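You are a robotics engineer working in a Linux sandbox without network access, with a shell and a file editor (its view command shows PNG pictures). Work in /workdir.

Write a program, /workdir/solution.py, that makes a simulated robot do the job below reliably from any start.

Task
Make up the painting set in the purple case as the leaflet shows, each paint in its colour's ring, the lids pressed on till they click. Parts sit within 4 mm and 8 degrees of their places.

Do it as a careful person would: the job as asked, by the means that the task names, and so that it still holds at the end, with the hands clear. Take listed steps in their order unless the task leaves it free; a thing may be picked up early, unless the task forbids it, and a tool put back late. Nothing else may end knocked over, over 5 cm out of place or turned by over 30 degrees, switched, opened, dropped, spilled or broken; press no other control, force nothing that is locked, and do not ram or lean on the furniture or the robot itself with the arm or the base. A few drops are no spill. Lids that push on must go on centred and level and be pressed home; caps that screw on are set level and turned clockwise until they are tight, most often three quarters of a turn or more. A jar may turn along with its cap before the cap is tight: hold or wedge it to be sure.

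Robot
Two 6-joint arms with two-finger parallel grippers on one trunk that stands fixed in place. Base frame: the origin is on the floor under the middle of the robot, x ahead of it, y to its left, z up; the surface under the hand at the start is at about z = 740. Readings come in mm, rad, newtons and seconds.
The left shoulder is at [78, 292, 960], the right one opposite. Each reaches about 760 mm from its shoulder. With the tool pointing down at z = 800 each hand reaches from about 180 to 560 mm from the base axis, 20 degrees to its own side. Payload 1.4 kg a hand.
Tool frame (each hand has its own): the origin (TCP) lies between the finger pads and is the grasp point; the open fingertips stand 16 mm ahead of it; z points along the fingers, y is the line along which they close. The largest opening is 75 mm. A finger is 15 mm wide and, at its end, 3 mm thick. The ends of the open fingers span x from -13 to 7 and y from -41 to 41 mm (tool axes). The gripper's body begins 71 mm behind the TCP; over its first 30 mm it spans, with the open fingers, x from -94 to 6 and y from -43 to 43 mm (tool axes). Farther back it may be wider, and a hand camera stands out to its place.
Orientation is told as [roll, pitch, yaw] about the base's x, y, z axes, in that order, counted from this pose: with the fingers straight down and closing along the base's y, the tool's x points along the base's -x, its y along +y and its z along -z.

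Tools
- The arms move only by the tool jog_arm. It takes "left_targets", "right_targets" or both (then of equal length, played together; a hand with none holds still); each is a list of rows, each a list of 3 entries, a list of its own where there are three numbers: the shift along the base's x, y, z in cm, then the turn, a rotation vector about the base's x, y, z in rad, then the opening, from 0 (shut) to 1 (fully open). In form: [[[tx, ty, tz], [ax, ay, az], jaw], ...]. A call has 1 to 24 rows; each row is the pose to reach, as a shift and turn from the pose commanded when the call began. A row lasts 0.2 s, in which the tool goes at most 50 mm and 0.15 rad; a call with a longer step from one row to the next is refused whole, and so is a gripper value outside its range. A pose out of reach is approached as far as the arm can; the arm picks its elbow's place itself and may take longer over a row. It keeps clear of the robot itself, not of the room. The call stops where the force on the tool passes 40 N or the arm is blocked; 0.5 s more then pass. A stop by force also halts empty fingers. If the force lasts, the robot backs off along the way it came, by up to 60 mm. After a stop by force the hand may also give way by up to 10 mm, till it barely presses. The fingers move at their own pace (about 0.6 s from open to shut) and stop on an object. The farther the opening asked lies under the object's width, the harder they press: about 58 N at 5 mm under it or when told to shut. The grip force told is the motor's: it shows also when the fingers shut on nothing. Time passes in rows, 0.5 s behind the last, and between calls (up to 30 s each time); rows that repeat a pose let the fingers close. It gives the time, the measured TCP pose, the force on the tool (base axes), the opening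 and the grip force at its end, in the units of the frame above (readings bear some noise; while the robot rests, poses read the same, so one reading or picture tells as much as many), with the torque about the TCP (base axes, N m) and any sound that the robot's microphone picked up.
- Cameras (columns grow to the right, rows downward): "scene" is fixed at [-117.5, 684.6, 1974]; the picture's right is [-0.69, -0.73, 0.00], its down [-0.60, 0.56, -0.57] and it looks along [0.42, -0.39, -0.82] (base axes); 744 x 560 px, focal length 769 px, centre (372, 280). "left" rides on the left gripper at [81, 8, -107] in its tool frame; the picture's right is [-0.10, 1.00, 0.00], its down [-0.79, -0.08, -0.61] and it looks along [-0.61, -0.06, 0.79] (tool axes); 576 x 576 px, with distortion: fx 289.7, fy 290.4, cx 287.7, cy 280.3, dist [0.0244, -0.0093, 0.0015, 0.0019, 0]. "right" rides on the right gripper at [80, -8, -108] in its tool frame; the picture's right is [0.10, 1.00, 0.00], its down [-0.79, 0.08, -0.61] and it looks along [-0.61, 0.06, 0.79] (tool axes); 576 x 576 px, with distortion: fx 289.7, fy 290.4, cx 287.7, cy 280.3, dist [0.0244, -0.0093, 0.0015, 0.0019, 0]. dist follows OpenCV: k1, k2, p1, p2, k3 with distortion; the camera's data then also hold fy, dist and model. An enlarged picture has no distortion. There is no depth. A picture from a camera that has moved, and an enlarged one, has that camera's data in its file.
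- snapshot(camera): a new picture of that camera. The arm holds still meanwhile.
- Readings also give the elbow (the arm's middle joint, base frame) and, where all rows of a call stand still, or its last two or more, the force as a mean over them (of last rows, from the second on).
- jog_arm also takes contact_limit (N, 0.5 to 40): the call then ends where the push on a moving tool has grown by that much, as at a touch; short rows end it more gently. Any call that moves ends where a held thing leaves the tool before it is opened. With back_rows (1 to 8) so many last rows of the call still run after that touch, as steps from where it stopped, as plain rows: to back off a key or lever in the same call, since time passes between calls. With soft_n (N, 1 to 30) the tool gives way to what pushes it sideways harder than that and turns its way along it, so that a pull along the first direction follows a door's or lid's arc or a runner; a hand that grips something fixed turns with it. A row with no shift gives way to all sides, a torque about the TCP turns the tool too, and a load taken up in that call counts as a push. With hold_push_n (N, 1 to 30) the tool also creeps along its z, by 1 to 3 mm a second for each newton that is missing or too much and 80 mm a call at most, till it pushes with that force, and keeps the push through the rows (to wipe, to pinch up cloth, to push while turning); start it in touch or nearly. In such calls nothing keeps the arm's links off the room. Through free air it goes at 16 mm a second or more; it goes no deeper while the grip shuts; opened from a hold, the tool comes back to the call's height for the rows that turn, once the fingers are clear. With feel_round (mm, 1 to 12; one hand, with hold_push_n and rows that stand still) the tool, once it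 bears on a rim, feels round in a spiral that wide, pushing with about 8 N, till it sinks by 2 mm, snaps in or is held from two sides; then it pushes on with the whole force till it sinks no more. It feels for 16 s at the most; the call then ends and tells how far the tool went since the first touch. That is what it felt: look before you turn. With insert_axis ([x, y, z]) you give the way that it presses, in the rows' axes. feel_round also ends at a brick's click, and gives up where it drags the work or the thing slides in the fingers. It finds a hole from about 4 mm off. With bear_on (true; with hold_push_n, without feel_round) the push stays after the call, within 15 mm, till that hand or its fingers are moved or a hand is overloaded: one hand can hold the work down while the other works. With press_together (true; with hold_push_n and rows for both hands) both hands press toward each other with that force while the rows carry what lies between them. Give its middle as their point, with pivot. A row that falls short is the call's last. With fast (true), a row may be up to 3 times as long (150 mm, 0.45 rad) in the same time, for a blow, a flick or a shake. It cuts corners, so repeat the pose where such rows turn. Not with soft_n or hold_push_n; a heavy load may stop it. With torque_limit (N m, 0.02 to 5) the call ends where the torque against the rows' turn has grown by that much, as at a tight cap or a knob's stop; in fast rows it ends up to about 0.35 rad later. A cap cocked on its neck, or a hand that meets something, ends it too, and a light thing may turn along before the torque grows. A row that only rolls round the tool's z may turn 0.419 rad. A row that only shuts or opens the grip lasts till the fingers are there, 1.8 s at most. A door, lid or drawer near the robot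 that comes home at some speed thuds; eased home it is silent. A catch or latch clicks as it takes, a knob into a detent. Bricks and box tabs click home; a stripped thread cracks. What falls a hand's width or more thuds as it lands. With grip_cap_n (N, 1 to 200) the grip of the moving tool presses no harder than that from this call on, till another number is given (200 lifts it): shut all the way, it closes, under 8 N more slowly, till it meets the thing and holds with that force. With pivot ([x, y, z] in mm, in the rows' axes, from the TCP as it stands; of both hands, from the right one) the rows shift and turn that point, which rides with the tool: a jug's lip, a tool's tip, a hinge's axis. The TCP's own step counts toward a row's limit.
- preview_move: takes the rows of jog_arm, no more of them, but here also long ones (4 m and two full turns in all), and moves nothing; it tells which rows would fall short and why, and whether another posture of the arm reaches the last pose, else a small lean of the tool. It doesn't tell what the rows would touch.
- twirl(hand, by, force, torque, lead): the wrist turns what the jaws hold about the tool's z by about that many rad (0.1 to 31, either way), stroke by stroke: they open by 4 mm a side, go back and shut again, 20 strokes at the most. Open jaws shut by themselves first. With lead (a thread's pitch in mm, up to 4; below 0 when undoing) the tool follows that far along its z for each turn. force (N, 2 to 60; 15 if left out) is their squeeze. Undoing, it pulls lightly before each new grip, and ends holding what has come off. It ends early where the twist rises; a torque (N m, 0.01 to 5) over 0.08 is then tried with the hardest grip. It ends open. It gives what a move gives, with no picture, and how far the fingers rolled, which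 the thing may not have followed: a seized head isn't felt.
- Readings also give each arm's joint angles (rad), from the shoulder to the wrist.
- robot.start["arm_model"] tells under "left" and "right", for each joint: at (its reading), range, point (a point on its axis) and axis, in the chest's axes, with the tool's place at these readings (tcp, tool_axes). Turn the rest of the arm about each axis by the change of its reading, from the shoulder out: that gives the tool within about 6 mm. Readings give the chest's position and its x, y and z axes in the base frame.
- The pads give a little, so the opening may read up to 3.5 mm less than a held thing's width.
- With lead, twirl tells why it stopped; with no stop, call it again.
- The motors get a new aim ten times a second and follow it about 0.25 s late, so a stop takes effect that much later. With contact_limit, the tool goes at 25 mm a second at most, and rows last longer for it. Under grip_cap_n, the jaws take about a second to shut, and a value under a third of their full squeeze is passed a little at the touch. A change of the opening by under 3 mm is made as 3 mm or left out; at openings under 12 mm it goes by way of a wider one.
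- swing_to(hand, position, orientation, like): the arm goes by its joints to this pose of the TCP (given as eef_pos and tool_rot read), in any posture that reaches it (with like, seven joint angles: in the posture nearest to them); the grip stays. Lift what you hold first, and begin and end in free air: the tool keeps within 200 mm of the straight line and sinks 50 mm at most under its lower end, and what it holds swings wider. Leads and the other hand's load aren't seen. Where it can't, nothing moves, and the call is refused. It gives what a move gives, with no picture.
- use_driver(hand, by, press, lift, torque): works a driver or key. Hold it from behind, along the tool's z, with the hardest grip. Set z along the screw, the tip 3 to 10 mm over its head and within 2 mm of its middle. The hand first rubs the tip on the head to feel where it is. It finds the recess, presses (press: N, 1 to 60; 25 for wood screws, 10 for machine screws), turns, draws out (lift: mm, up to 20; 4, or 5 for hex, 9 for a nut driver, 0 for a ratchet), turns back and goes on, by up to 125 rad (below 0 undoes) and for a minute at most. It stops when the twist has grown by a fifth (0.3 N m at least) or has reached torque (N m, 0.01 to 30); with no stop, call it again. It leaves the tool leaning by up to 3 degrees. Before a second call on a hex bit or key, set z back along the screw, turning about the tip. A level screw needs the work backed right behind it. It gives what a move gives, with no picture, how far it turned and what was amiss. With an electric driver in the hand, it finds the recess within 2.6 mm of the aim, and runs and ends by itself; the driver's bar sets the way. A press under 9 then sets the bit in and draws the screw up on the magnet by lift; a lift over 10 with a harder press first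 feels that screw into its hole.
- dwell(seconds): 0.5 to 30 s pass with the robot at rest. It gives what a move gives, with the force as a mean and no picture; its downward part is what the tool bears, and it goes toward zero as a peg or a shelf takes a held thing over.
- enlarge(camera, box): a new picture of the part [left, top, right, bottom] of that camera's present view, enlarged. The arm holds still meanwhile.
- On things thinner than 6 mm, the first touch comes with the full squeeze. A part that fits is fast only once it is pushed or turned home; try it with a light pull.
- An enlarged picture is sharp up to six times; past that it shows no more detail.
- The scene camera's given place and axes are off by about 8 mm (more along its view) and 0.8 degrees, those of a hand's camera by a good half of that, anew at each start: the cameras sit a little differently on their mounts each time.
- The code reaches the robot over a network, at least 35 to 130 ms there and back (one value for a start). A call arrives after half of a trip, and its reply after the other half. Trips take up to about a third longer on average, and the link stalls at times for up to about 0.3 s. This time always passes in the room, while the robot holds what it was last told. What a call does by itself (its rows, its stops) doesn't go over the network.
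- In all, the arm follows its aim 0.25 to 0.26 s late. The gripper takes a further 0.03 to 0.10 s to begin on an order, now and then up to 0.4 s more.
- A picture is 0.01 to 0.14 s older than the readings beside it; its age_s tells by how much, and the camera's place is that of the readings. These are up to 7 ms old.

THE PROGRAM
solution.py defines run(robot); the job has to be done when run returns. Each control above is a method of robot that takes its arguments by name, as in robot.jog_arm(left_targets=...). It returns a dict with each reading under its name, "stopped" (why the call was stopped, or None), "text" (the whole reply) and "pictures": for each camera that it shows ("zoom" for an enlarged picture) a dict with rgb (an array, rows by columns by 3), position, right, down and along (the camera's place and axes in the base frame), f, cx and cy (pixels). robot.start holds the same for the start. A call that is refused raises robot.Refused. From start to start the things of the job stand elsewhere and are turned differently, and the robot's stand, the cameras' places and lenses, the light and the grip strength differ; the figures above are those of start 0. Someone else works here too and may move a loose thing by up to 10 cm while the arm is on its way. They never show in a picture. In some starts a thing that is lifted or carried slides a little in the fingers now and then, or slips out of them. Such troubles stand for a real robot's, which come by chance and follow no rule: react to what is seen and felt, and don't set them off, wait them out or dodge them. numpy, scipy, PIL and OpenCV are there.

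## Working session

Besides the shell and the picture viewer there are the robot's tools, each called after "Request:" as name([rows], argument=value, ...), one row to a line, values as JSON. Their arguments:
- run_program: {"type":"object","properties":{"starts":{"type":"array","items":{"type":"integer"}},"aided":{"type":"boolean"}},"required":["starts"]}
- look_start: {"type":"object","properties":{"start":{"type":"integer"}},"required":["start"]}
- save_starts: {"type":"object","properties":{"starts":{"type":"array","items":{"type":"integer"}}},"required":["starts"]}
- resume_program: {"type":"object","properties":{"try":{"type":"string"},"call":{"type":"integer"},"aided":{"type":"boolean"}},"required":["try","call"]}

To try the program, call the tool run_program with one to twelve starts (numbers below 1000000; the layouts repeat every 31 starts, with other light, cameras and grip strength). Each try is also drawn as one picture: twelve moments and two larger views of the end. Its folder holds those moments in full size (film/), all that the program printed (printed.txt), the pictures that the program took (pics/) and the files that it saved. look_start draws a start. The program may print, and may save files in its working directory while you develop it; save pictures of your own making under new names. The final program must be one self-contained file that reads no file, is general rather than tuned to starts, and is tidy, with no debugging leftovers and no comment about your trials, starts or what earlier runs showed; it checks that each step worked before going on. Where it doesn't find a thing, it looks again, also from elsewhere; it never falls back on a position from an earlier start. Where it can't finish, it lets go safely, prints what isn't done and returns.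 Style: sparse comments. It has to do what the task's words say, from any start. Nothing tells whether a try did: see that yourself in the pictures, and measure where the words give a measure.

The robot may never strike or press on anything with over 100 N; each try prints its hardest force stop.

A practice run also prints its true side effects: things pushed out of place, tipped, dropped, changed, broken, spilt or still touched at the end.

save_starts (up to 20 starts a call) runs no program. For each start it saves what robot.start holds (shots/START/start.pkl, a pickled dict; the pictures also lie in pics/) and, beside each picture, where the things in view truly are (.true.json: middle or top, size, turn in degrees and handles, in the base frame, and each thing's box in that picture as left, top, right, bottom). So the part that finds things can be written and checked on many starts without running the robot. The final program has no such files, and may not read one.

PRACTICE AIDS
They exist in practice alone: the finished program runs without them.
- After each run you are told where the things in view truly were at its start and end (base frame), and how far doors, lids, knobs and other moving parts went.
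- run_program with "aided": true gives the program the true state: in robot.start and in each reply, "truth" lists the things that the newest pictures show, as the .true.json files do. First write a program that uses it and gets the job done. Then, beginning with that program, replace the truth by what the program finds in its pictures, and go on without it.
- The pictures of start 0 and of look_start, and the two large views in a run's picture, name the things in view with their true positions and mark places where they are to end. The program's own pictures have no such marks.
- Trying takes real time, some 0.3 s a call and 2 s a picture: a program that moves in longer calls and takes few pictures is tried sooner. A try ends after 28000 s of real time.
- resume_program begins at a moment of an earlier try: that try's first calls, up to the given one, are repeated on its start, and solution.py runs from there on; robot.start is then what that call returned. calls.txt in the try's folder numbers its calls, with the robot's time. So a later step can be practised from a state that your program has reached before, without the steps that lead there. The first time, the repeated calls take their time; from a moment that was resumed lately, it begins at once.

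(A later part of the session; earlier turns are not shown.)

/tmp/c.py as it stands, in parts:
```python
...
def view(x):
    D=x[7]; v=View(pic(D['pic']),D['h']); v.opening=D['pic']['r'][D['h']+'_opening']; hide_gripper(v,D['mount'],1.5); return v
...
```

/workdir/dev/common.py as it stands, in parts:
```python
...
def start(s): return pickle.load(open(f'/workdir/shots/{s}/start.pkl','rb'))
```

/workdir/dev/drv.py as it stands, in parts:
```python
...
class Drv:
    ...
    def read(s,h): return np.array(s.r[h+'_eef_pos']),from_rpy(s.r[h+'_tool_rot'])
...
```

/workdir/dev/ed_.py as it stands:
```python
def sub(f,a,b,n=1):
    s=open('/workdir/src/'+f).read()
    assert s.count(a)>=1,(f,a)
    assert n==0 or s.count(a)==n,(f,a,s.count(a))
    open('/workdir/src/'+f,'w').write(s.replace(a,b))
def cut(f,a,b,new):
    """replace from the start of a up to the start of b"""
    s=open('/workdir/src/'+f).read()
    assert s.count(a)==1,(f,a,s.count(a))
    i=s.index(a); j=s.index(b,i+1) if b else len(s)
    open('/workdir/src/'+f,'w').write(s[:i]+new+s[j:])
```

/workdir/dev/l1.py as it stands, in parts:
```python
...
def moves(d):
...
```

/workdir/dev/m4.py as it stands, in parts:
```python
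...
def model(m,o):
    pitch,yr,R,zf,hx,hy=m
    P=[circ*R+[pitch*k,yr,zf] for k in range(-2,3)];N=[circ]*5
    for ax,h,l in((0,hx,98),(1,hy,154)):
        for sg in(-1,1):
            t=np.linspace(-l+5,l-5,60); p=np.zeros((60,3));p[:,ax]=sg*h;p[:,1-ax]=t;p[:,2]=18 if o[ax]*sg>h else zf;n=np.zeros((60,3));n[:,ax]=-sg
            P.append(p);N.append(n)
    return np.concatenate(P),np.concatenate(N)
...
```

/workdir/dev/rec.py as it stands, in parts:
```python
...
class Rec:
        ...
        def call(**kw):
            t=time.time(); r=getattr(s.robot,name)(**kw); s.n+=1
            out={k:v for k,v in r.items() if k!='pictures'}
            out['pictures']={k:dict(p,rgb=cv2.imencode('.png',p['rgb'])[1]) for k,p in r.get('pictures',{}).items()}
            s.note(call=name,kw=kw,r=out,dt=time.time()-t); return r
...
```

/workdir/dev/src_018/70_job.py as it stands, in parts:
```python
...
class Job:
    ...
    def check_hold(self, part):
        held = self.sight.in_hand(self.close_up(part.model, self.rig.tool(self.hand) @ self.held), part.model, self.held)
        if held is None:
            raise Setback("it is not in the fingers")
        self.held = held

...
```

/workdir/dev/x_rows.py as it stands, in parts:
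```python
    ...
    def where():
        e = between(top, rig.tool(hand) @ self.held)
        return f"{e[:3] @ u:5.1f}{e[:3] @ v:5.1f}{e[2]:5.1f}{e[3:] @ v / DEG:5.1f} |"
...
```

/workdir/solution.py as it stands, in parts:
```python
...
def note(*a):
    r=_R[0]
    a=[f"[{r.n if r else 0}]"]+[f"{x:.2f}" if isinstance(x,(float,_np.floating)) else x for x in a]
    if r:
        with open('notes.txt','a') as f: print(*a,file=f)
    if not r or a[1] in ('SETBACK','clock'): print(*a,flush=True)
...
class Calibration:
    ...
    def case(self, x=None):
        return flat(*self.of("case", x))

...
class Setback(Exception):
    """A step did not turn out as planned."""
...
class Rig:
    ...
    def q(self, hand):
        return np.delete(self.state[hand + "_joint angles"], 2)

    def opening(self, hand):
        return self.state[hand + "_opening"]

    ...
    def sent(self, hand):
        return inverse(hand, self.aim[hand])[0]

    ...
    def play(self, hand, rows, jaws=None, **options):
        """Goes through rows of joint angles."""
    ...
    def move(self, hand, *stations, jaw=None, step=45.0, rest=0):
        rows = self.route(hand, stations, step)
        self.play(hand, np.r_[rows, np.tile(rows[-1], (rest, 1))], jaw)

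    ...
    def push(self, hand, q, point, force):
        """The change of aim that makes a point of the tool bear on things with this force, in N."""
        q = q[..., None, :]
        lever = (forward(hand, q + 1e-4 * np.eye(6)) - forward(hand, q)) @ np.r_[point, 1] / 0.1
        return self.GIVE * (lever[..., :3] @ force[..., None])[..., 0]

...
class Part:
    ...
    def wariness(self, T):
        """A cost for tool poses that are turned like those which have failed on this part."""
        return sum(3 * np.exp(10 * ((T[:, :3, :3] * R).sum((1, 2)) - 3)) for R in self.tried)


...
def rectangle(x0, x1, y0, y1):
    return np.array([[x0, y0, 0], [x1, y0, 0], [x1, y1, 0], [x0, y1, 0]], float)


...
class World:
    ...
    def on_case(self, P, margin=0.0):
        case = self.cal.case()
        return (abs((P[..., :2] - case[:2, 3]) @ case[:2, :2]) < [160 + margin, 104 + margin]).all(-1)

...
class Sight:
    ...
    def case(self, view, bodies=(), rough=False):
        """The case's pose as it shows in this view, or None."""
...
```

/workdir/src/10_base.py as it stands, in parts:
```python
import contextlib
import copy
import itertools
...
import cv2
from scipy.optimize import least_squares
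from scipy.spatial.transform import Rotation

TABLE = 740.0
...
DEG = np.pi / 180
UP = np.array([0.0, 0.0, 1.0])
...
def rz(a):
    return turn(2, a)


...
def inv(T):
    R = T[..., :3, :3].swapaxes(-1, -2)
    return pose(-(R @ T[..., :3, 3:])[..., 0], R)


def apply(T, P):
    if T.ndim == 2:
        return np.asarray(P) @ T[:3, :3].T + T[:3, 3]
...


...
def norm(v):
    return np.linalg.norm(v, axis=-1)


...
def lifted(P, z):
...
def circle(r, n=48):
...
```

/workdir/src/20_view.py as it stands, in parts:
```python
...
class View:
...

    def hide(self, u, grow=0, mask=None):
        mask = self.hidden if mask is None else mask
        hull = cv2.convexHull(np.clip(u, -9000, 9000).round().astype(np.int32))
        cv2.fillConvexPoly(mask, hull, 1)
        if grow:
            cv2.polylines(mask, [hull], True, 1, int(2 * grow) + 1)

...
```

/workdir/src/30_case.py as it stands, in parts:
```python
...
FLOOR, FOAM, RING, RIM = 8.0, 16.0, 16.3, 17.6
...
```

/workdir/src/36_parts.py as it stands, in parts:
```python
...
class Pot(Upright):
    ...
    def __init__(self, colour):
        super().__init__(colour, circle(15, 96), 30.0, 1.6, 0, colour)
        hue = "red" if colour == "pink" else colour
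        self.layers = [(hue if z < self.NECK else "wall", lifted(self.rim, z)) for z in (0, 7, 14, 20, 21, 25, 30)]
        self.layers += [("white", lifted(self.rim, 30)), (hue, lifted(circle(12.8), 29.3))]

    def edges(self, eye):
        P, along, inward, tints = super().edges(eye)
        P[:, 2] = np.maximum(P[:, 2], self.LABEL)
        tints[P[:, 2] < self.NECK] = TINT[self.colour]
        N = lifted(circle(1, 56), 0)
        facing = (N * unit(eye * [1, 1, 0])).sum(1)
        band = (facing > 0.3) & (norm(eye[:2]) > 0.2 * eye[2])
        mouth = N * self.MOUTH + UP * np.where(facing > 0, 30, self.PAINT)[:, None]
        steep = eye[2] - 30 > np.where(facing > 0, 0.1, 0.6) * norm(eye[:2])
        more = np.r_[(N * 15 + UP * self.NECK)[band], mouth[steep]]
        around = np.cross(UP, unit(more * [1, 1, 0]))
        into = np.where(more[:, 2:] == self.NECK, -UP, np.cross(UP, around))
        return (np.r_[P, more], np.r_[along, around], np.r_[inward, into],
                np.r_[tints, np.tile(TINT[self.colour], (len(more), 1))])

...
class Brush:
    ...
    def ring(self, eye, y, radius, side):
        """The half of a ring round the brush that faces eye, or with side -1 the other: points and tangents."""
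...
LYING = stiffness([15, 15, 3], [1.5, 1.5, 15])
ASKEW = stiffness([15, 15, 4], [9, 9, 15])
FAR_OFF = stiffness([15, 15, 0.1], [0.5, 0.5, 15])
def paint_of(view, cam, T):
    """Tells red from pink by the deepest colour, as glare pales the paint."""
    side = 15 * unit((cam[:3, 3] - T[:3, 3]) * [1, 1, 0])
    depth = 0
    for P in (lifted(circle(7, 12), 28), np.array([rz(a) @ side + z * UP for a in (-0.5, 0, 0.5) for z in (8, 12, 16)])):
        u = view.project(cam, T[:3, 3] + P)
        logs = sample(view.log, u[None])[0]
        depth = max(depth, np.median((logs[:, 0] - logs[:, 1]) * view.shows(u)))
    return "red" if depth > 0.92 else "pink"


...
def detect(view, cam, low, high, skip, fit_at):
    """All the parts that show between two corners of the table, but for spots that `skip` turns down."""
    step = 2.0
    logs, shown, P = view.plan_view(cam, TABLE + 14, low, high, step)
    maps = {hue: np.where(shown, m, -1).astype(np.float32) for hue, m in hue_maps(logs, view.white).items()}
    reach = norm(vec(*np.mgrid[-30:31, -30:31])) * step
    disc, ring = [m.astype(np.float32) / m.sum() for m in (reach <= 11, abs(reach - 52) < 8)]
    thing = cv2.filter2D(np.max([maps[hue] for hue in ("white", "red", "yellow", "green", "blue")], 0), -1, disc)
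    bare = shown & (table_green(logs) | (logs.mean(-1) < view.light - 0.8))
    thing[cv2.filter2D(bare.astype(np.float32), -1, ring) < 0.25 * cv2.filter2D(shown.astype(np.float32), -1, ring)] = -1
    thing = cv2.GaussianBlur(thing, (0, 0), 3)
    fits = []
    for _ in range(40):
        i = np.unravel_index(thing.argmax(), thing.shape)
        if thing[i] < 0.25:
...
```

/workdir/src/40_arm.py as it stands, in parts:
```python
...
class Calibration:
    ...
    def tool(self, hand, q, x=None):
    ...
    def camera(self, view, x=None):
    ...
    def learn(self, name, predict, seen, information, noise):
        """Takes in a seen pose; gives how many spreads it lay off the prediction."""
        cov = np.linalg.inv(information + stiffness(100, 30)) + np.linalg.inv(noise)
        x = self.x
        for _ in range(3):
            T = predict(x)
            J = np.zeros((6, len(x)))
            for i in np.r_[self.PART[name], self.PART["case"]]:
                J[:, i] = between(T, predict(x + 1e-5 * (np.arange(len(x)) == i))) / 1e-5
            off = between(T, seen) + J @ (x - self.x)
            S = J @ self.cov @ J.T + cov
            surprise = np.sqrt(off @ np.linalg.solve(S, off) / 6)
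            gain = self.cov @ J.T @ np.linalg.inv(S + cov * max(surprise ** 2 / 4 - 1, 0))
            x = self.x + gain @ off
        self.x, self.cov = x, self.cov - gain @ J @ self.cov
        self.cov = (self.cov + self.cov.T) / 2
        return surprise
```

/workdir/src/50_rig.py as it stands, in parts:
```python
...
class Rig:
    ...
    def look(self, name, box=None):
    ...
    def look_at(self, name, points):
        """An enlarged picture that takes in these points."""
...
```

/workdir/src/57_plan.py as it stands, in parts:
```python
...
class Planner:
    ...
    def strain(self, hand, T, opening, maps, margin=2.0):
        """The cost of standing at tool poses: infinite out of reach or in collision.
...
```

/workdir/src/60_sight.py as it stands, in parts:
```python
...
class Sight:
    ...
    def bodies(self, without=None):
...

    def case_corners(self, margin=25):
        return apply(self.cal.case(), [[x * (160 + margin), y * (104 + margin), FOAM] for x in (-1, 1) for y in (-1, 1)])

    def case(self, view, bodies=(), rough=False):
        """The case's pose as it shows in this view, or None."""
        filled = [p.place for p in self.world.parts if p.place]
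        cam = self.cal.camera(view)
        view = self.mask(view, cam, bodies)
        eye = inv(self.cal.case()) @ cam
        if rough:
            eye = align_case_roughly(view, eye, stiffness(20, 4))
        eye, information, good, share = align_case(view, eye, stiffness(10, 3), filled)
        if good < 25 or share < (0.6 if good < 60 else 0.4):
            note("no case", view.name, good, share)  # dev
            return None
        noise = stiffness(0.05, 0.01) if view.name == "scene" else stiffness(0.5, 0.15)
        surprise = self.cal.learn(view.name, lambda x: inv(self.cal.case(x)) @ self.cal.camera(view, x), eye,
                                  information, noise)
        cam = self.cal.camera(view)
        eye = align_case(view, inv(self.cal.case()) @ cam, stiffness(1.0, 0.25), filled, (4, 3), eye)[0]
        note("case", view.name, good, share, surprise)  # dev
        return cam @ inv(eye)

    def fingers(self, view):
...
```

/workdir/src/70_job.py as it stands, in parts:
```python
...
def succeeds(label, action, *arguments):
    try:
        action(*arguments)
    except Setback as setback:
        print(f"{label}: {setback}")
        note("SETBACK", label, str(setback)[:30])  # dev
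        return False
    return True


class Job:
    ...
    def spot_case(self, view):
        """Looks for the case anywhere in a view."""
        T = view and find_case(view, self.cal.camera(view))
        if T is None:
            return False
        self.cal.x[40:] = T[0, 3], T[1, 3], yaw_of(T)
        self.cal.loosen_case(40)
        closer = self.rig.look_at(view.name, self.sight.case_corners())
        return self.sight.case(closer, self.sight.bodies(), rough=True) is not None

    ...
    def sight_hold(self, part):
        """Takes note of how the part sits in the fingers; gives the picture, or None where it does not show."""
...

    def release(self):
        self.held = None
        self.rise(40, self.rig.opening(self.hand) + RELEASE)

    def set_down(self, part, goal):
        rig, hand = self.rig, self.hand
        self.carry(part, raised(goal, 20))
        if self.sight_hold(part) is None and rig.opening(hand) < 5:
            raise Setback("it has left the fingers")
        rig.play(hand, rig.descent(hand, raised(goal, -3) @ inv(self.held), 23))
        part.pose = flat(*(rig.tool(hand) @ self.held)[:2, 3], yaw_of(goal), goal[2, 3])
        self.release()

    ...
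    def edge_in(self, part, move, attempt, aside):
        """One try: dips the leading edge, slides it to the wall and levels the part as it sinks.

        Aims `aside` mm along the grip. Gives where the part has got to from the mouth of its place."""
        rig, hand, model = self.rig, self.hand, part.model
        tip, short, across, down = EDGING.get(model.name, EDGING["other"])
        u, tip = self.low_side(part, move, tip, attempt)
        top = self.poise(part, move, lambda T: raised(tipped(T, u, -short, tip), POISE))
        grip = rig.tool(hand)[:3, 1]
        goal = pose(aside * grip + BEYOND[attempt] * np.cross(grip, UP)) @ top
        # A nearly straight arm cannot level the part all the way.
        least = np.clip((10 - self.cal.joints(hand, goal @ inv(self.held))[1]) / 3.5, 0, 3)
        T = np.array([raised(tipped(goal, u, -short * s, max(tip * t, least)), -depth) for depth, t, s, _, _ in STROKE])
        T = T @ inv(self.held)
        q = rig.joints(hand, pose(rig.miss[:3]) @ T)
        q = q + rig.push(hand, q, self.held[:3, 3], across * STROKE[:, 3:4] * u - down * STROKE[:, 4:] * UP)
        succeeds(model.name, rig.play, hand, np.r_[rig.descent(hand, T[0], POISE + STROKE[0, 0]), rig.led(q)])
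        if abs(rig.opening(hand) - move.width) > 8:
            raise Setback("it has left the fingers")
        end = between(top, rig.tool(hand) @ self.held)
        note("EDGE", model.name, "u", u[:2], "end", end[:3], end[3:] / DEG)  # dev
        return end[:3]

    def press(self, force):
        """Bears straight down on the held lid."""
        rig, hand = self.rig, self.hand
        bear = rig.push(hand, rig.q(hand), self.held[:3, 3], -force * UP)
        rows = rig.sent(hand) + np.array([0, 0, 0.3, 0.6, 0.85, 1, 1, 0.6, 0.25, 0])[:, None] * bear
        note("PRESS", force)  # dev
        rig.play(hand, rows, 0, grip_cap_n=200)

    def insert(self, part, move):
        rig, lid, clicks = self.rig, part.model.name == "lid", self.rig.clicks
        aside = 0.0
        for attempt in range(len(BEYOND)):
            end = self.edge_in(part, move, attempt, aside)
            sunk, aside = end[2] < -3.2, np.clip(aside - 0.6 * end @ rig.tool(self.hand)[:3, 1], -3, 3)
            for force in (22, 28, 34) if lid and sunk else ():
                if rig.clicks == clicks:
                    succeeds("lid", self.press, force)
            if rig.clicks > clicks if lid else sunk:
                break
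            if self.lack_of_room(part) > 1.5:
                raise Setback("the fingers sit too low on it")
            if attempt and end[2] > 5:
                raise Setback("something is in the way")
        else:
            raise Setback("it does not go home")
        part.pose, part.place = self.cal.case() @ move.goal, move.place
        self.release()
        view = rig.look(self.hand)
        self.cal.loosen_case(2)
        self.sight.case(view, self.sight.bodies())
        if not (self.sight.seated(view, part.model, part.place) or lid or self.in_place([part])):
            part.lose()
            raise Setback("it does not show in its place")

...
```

```bash
cd /workdir/dev; python3 - <<'E'
from ed_ import *
sub('10_base.py','import contextlib\n','''"""Makes up the painting set: figures, brushes and pots into the case, then the lids.

The cameras and arms are calibrated against the case. Each part is found by its outline, sighted again between the
fingers and over its place, edged in and looked at. Lengths are in mm; poses are 4 x 4 matrices."""
import contextlib
''')
sub('70_job.py','''    except Setback as setback:
        print''','''    except (Setback, np.linalg.LinAlgError) as setback:
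        print''')
sub('70_job.py','''        if abs(rig.opening(hand) - move.width) > 8:
            raise Setback("it has left the fingers")
''','''        self.check_hold(move)
''')
sub('70_job.py','''    def release(self):''','''    def check_hold(self, move):
        if abs(self.rig.opening(self.hand) - move.width) > 8:
            raise Setback("it has left the fingers")

    def release(self):''')
sub('70_job.py','''        if self.sight_hold(part) is None and rig.opening(hand) < 5:
            raise Setback("it has left the fingers")
''','''        if self.sight_hold(part) is None and rig.opening(hand) < 5:
            raise Setback("it does not show in the fingers")
''')
cut('70_job.py','''    def press(self, force):''','''    def insert(self''','''    def press(self, move):
        """Bears straight down on the held lid, harder each time; gives whether it has clicked."""
        rig, hand, clicks = self.rig, self.hand, self.rig.clicks
        for force in (22, 28, 34):
            bear = rig.push(hand, rig.q(hand), self.held[:3, 3], -force * UP)
            rows = rig.sent(hand) + np.array([0, 0, 0.3, 0.6, 0.85, 1, 1, 0.6, 0.25, 0])[:, None] * bear
            note("PRESS", force)  # dev
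            # A lid that is home holds the arm up, which may end the call.
            with contextlib.suppress(Setback):
                rig.play(hand, rows, 0, grip_cap_n=200)
            if rig.clicks > clicks:
                return True
            self.check_hold(move)
        return False

''')
sub('70_job.py','''            for force in (22, 28, 34) if lid and sunk else ():
                if rig.clicks == clicks:
                    succeeds("lid", self.press, force)
            if rig.clicks > clicks if lid else sunk:
                break
''','''            if (rig.clicks > clicks or sunk and self.press(move)) if lid else sunk:
                break
''')
E
cd ..; python3 dev/build.py final; awk 'length>120{print FILENAME": "FNR": "length": "$0}' solution.py; cat > dev/unused.py <<'E'
import ast,re,collections
s=open('/workdir/solution.py').read(); t=ast.parse(s)
uses=collections.Counter()
for n in ast.walk(t):
    if isinstance(n,ast.Name) and isinstance(n.ctx,ast.Load): uses[n.id]+=1
    if isinstance(n,ast.Attribute) and isinstance(n.ctx,ast.Load): uses[n.attr]+=1
for n in ast.walk(t):
    if isinstance(n,(ast.FunctionDef,ast.ClassDef)) and not uses[n.name] and not n.name.startswith('__'): print('def',n.name)
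    if isinstance(n,ast.Attribute) and isinstance(n.ctx,ast.Store) and not uses[n.attr]: print('attr',n.attr)
    if isinstance(n,ast.Name) and isinstance(n.ctx,ast.Store) and not uses[n.id] and n.id!='_': print('name',n.id)
    if isinstance(n,ast.alias) and not uses[n.asname or n.name]: print('import',n.name)
    if isinstance(n,ast.FunctionDef):
        loads={m.id for m in ast.walk(n) if isinstance(m,ast.Name) and isinstance(m.ctx,ast.Load)}
        for m in ast.walk(n):
            if isinstance(m,ast.Name) and isinstance(m.ctx,ast.Store) and m.id not in loads and m.id!='_': print('local',n.name,m.id)
        for a in n.args.args:
            if a.arg not in loads and a.arg!='self': print('arg',n.name,a.arg)
E
python3 dev/unused.py; grep -n "\.hide(" solution.py | cut -c1-160; grep -n '"white"' solution.py | cut -c1-140; grep -n "#" solution.py | cut -c1-150; wc solution.py
```

```text
solution.py: 320: 134:            "pink": (235, 130, 155), "wood": (170, 130, 75), "foam": (100, 55, 125), "handle": (210, 65, 85), "white": (200, 200, 200)}
solution.py: 612: 128:         paint = paint[norm((paint + (eye - paint) * (30 - self.PAINT) / max(eye[2] - self.PAINT, 1))[:, :2]) < self.MOUTH - 0.5]
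solution.py: 656: 122:         collar, end = self.ring(eye, self.FERRULE, 5, 1), self.ring(eye, self.END, self.BLUNT, np.sign(eye[1] - self.END))
solution.py: 804: 121:                     x = np.linalg.solve(J.T @ (J * w.sum(1)[:, None]) + prior, J.T @ (w * offsets).sum(1) + prior @ pull)
solution.py: 808: 125:             self.crisp = (weights * np.exp(-0.5 * ((offsets - (J @ x)[:, None]) / max(0.2 * scale, 0.7)) ** 2)).max(1).mean()
solution.py: 827: 121:     for P in (lifted(circle(7, 12), 28), np.array([rz(a) @ side + z * UP for a in (-0.5, 0, 0.5) for z in (8, 12, 16)])):
solution.py: 871: 121:     thing[cv2.filter2D(bare.astype(np.float32), -1, ring) < 0.25 * cv2.filter2D(shown.astype(np.float32), -1, ring)] = -1
solution.py: 900: 122: # The box that carries the arms, and balls (x, y, z, radius) that cover the open left hand; the first two are its fingers.
solution.py: 1143: 121:         """Joint angles for tool poses, drawn in to keep `least` mm of reach and the wrist's range, and off the trunk."""
solution.py: 1194: 126:             lead = np.where((len(rows) == 1) & (abs(q[20] - q[0]) > 0.005), np.sign(q[20] - q[0]) * self.LAG, rows[-1] - q[0])
solution.py: 1198: 123:             cost = np.max([norm(moves[:, :3]) / step, norm(moves[:, 3:]) / 0.14, abs(np.diff(q, axis=0)).max(1) / 0.18], 0)
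solution.py: 1223: 122:         heights = np.r_[top + np.array([0, 0, -0.5, -1.5, -3]), np.linspace(top - 5, 2, max(int(top / 9), 1) + 1), 0.5, 0]
solution.py: 1691: 122:         for angle, (beyond, doubt) in itertools.product(np.array([0, 25, -25, 50, -50]) * DEG, ((5, 0), (2, 2), (-6, 7))):
solution.py: 1698: 124:             cost = self.strain(hand, path[:, None] @ T, 0.0, maps, 4).max(0) + doubt + (angle / 0.5) ** 2 + part.wariness(T)
solution.py: 1753: 121:         return apply(self.cal.case(), [[x * (160 + margin), y * (104 + margin), FOAM] for x in (-1, 1) for y in (-1, 1)])
solution.py: 1783: 124:         prior = FAR_OFF if view.name == "scene" else ASKEW if self.world.on_case(xy, 20) or model.name == "brush" else LYING
solution.py: 1923: 121: STROKE = np.array([[0.5, 1, 1, 0, 0], [0.5, 1, 1, 0, 0.6], [0.5, 1, 1, 0, 1], [0.7, 1, 0.6, 0.3, 1], [1, 1, 0.2, 0.7, 1],
solution.py: 2064: 124:         views = [self.rig.look_at("scene", rectangle(-55, size[0] + 55, -55, size[1] + 55) + [*low, TABLE]) for low in lows]
solution.py: 2286: 121:         if self.sight.case(rig.look(hand), self.sight.bodies(part) + [(part.model, rig.tool(hand) @ self.held)]) is None:
import least_squares
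local case surprise
486:            view.hide(view.project(mount, on_finger(P, side, view.opening)), grow)
487:    view.hide(view.project(mount, [[x, y, z] for y in (-66, 66) for x, z in ((6, -53), (10, -125))]), grow)
520:            view.hide(view.project(cam, P))
1733:                view.hide(view.project(cam, P), 1.0 * view.f / depth.mean())
1746:                view.hide(view.project(cam, P), 8)
320:           "pink": (235, 130, 155), "wood": (170, 130, 75), "foam": (100, 55, 125), "handle": (210, 65, 85), "white": (200, 200, 200)}
542:    def __init__(self, name, rim, height, rounding, symmetry, colour="white"):
549:        self.layers.append(("white", self.layers[-1][1]))
592:        self.layers += [("white", lifted(self.rim, 30)), (hue, lifted(circle(12.8), 29.3))]
716:    maps = {"white": np.minimum(plain, (light + 0.95) / 0.15), "grey": plain + 0.5,
718:    maps["wall"] = np.maximum(maps["white"], np.minimum(maps["tan"], (0.6 - c[..., 0] + c[..., 2]) / 0.1).clip(-1, 0.5))
869:    thing = cv2.filter2D(np.max([maps[hue] for hue in ("white", "red", "yellow", "green", "blue")], 0), -1, disc)
129:# Outlines about their middles, as x y pairs in tenths of a millimetre.
313:# The case in its own frame: x along the row of rings, y toward it, z from the table.
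458:# A finger's corners in the tool frame, with y counted outward from its pad.
900:# The box that carries the arms, and balls (x, y, z, radius) that cover the open left hand; the first two are its fingers.
1014:        # The errors are large, but together they leave the tool's place within a few mm of its reading.
1464:# A grip is rated with the whole pad and with parts of it, as the hand may stand high or off its mark.
1920:# How a part is edged in: its tip in degrees, mm short of the wall, and the pushes to the wall and down in N.
1922:# Row by row: mm below the mouth, and the shares of these four.
1926:# Try by try: mm by which to aim beyond the place, as distance is what the camera judges worst.
1964:    # Getting about
2000:    # Looking
2107:    # Taking
2221:    # Placing
2248:        # Pushes are to undo the case's drift; a brush leads with its handle, as the bristles would climb the wall.
2300:        # A nearly straight arm cannot level the part all the way.
2317:            # A lid that is home holds the arm up, which may end the call.
2348:    # The job
  2441  15905 119828 solution.py
```

```bash
cd /workdir/dev; python3 - <<'E'
from ed_ import *
sub('10_base.py','from scipy.optimize import least_squares\n','')
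sub('30_case.py',''' "handle": (210, 65, 85), "white": (200, 200, 200)}''',''' "handle": (210, 65, 85)}''')
sub('36_parts.py','''        paint = paint[norm((paint + (eye - paint) * (30 - self.PAINT) / max(eye[2] - self.PAINT, 1))[:, :2]) < self.MOUTH - 0.5]
''','''        at_mouth = paint + (eye - paint) * (30 - self.PAINT) / max(eye[2] - self.PAINT, 1)
        paint = paint[norm(at_mouth[:, :2]) < self.MOUTH - 0.5]
''')
sub('36_parts.py','''        collar, end = self.ring(eye, self.FERRULE, 5, 1), self.ring(eye, self.END, self.BLUNT, np.sign(eye[1] - self.END))
''','''        collar = self.ring(eye, self.FERRULE, 5, 1)
        end = self.ring(eye, self.END, self.BLUNT, np.sign(eye[1] - self.END))
''')
sub('36_parts.py','''                    x = np.linalg.solve(J.T @ (J * w.sum(1)[:, None]) + prior, J.T @ (w * offsets).sum(1) + prior @ pull)
''','''                    x = np.linalg.solve(J.T * w.sum(1) @ J + prior, J.T @ (w * offsets).sum(1) + prior @ pull)
''')
sub('36_parts.py','''            self.crisp = (weights * np.exp(-0.5 * ((offsets - (J @ x)[:, None]) / max(0.2 * scale, 0.7)) ** 2)).max(1).mean()
''','''            left = (offsets - (J @ x)[:, None]) / max(0.2 * scale, 0.7)
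            self.crisp = (weights * np.exp(-0.5 * left ** 2)).max(1).mean()
''')
sub('36_parts.py','''    depth = 0
    for P in (lifted(circle(7, 12), 28), np.array([rz(a) @ side + z * UP for a in (-0.5, 0, 0.5) for z in (8, 12, 16)])):
''','''    label, depth = np.array([rz(a) @ side + z * UP for a in (-0.5, 0, 0.5) for z in (8, 12, 16)]), 0
    for P in (lifted(circle(7, 12), 28), label):
''')
sub('36_parts.py','''    disc, ring = [m.astype''','''    spot, ring = [m.astype''')
sub('36_parts.py','''"green", "blue")], 0), -1, disc)''','''"green", "blue")], 0), -1, spot)''')
sub('36_parts.py','''    thing[cv2.filter2D(bare.astype(np.float32), -1, ring) < 0.25 * cv2.filter2D(shown.astype(np.float32), -1, ring)] = -1
''','''    thing[cv2.filter2D((bare - 0.25 * shown).astype(np.float32), -1, ring) < 0] = -1
''')
sub('36_parts.py','''symmetry, colour="white"):
        self.name, self.height, self.rounding, self.symmetry, self.colour = name, height, rounding, symmetry, colour
''','''symmetry):
        self.name, self.height, self.rounding, self.symmetry = name, height, rounding, symmetry
''')
sub('36_parts.py','30.0, 1.6, 0, colour)','30.0, 1.6, 0)')
sub('36_parts.py','TINT[self.colour]','TINT[self.name]',2)
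sub('40_arm.py','''# The box that carries the arms, and balls (x, y, z, radius) that cover the open left hand; the first two are its fingers.''',
'''# The box that carries the arms, and balls (x, y, z, radius) that cover the open left hand, its fingers first.''')
sub('50_rig.py','''"""Joint angles for tool poses, drawn in to keep `least` mm of reach and the wrist's range, and off the trunk."""''',
'''"""Joint angles for tool poses, shifted to keep `least` mm of reach, the wrist's range and off the trunk."""''')
sub('50_rig.py','''            lead = np.where((len(rows) == 1) & (abs(q[20] - q[0]) > 0.005), np.sign(q[20] - q[0]) * self.LAG, rows[-1] - q[0])
''','''            starting = (len(rows) == 1) & (abs(q[20] - q[0]) > 0.005)
            lead = np.where(starting, np.sign(q[20] - q[0]) * self.LAG, rows[-1] - q[0])
''')
sub('50_rig.py','''            cost = np.max([norm(moves[:, :3]) / step, norm(moves[:, 3:]) / 0.14, abs(np.diff(q, axis=0)).max(1) / 0.18], 0)
            cost = np.r_[0, np.cumsum(cost + 1e-6)]
''','''            paces = [norm(moves[:, :3]) / step, norm(moves[:, 3:]) / 0.14, abs(np.diff(q, axis=0)).max(1) / 0.18]
            cost = np.r_[0, np.cumsum(np.max(paces, 0) + 1e-6)]
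''')
sub('50_rig.py','''        heights = np.r_[top + np.array([0, 0, -0.5, -1.5, -3]), np.linspace(top - 5, 2, max(int(top / 9), 1) + 1), 0.5, 0]
''','''        steady = np.linspace(top - 5, 2, max(int(top / 9), 1) + 1)
        heights = np.r_[top - np.array([0, 0, 0.5, 1.5, 3]), steady, 0.5, 0]
''')
sub('57_plan.py','''        for angle, (beyond, doubt) in itertools.product(np.array([0, 25, -25, 50, -50]) * DEG, ((5, 0), (2, 2), (-6, 7))):
''','''        angles = np.array([0, 25, -25, 50, -50]) * DEG
        for angle, (beyond, doubt) in itertools.product(angles, ((5, 0), (2, 2), (-6, 7))):
''')
sub('57_plan.py','''            cost = self.strain(hand, path[:, None] @ T, 0.0, maps, 4).max(0) + doubt + (angle / 0.5) ** 2 + part.wariness(T)
''','''            cost = self.strain(hand, path[:, None] @ T, 0.0, maps, 4).max(0)
            cost += doubt + (angle / 0.5) ** 2 + part.wariness(T)
''')
sub('60_sight.py','''    def case_corners(self, margin=25):
        return apply(self.cal.case(), [[x * (160 + margin), y * (104 + margin), FOAM] for x in (-1, 1) for y in (-1, 1)])
''','''    def round_case(self):
        return apply(self.cal.case(), rectangle(-185, 185, -129, 129) + FOAM * UP)
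''')
sub('70_job.py','self.sight.case_corners()','self.sight.round_case()')
sub('60_sight.py','''        prior = FAR_OFF if view.name == "scene" else ASKEW if self.world.on_case(xy, 20) or model.name == "brush" else LYING
        best = None
''','''        uneven = self.world.on_case(xy, 20) or model.name == "brush"
        prior, best = FAR_OFF if view.name == "scene" else ASKEW if uneven else LYING, None
''')
sub('60_sight.py','''        surprise = self.cal.learn(view.name, lambda x: inv(self.cal.case(x)) @ self.cal.camera(view, x), eye,
                                  information, noise)
''','''        self.cal.learn(view.name, lambda x: inv(self.cal.case(x)) @ self.cal.camera(view, x), eye, information, noise)
''')
sub('60_sight.py','good, share, surprise)  # dev','good, share)  # dev')
sub('40_arm.py','''        """Takes in a seen pose; gives how many spreads it lay off the prediction."""''','''        """Takes in a seen pose; one that lies far off the prediction counts for less."""''')
sub('40_arm.py','''        return surprise
''','')
sub('20_view.py','''    def hide(self, u, grow=0, mask=None):
        mask = self.hidden if mask is None else mask
''','''    def hide(self, u, grow=0):
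''')
sub('20_view.py','cv2.fillConvexPoly(mask, hull, 1)','cv2.fillConvexPoly(self.hidden, hull, 1)')
sub('20_view.py','cv2.polylines(mask, [hull]','cv2.polylines(self.hidden, [hull]')
cut('70_job.py','STROKE = np.array([[0.5','# Try by try','''STROKE = np.array([[0.5, 1, 1, 0, 0], [0.5, 1, 1, 0, 0.6], [0.5, 1, 1, 0, 1], [0.7, 1, 0.6, 0.3, 1],
                   [1, 1, 0.2, 0.7, 1], [1, 1, 0, 1, 1], [1, 1, 0, 1, 1], [1.5, 0.8, 0, 1, 1], [2, 0.55, 0, 1, 1],
                   [3, 0.3, 0, 0.8, 1], [5, 0.1, 0, 0.5, 1], [8, 0, 0, 0.2, 0.8], [9, 0, 0, 0, 0.6]])
''')
sub('70_job.py','# Try by try: mm by which','# Stroke by stroke: mm by which')
sub('70_job.py','''"""One try: dips''','''"""One stroke: dips''')
sub('70_job.py','''        views = [self.rig.look_at("scene", rectangle(-55, size[0] + 55, -55, size[1] + 55) + [*low, TABLE]) for low in lows]
''','''        tile = rectangle(-55, size[0] + 55, -55, size[1] + 55)
        views = [self.rig.look_at("scene", tile + [*low, TABLE]) for low in lows]
''')
sub('70_job.py','''        if self.sight.case(rig.look(hand), self.sight.bodies(part) + [(part.model, rig.tool(hand) @ self.held)]) is None:
''','''        bodies = self.sight.bodies(part) + [(part.model, rig.tool(hand) @ self.held)]
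        if self.sight.case(rig.look(hand), bodies) is None:
''')
E
cd ..; grep -n "self.colour\|\.colour" src/*.py; python3 dev/build.py final; awk 'length>120{print FILENAME": "FNR": "length": "$0}' solution.py; python3 dev/unused.py; grep -n "note(\|show(\|# dev" solution.py; python3 - <<'E'
import re
s=open('/workdir/solution.py').read()
print([m.start() for m in re.finditer(r'\n\n\n\n',s)], len(re.findall(r'[^\n]\n(def|class) ',s)), re.findall(r'.*\n\n(?:def|class) .*',s)[:5] if 0 else '')
for m in re.finditer(r'[^\n]\n\n(def|class) \w+',s): print('one blank',m.group(0)[-30:])
E
python3 dev/build.py; python3 dev/q1.py 4 17; grep -n "__" solution.py | head -3
```

```text
[] 0 
4 L 12 butt:l49(15)tl19
17 L 2 star:l57(3)Dl45 pink:r60(4)Dr45
189:    def __init__(self, picture, name=None, white=(5.44, 5.42, 5.34)):
353:    def __init__(self):
561:    def __init__(self, name, rim, height, rounding, symmetry):
```

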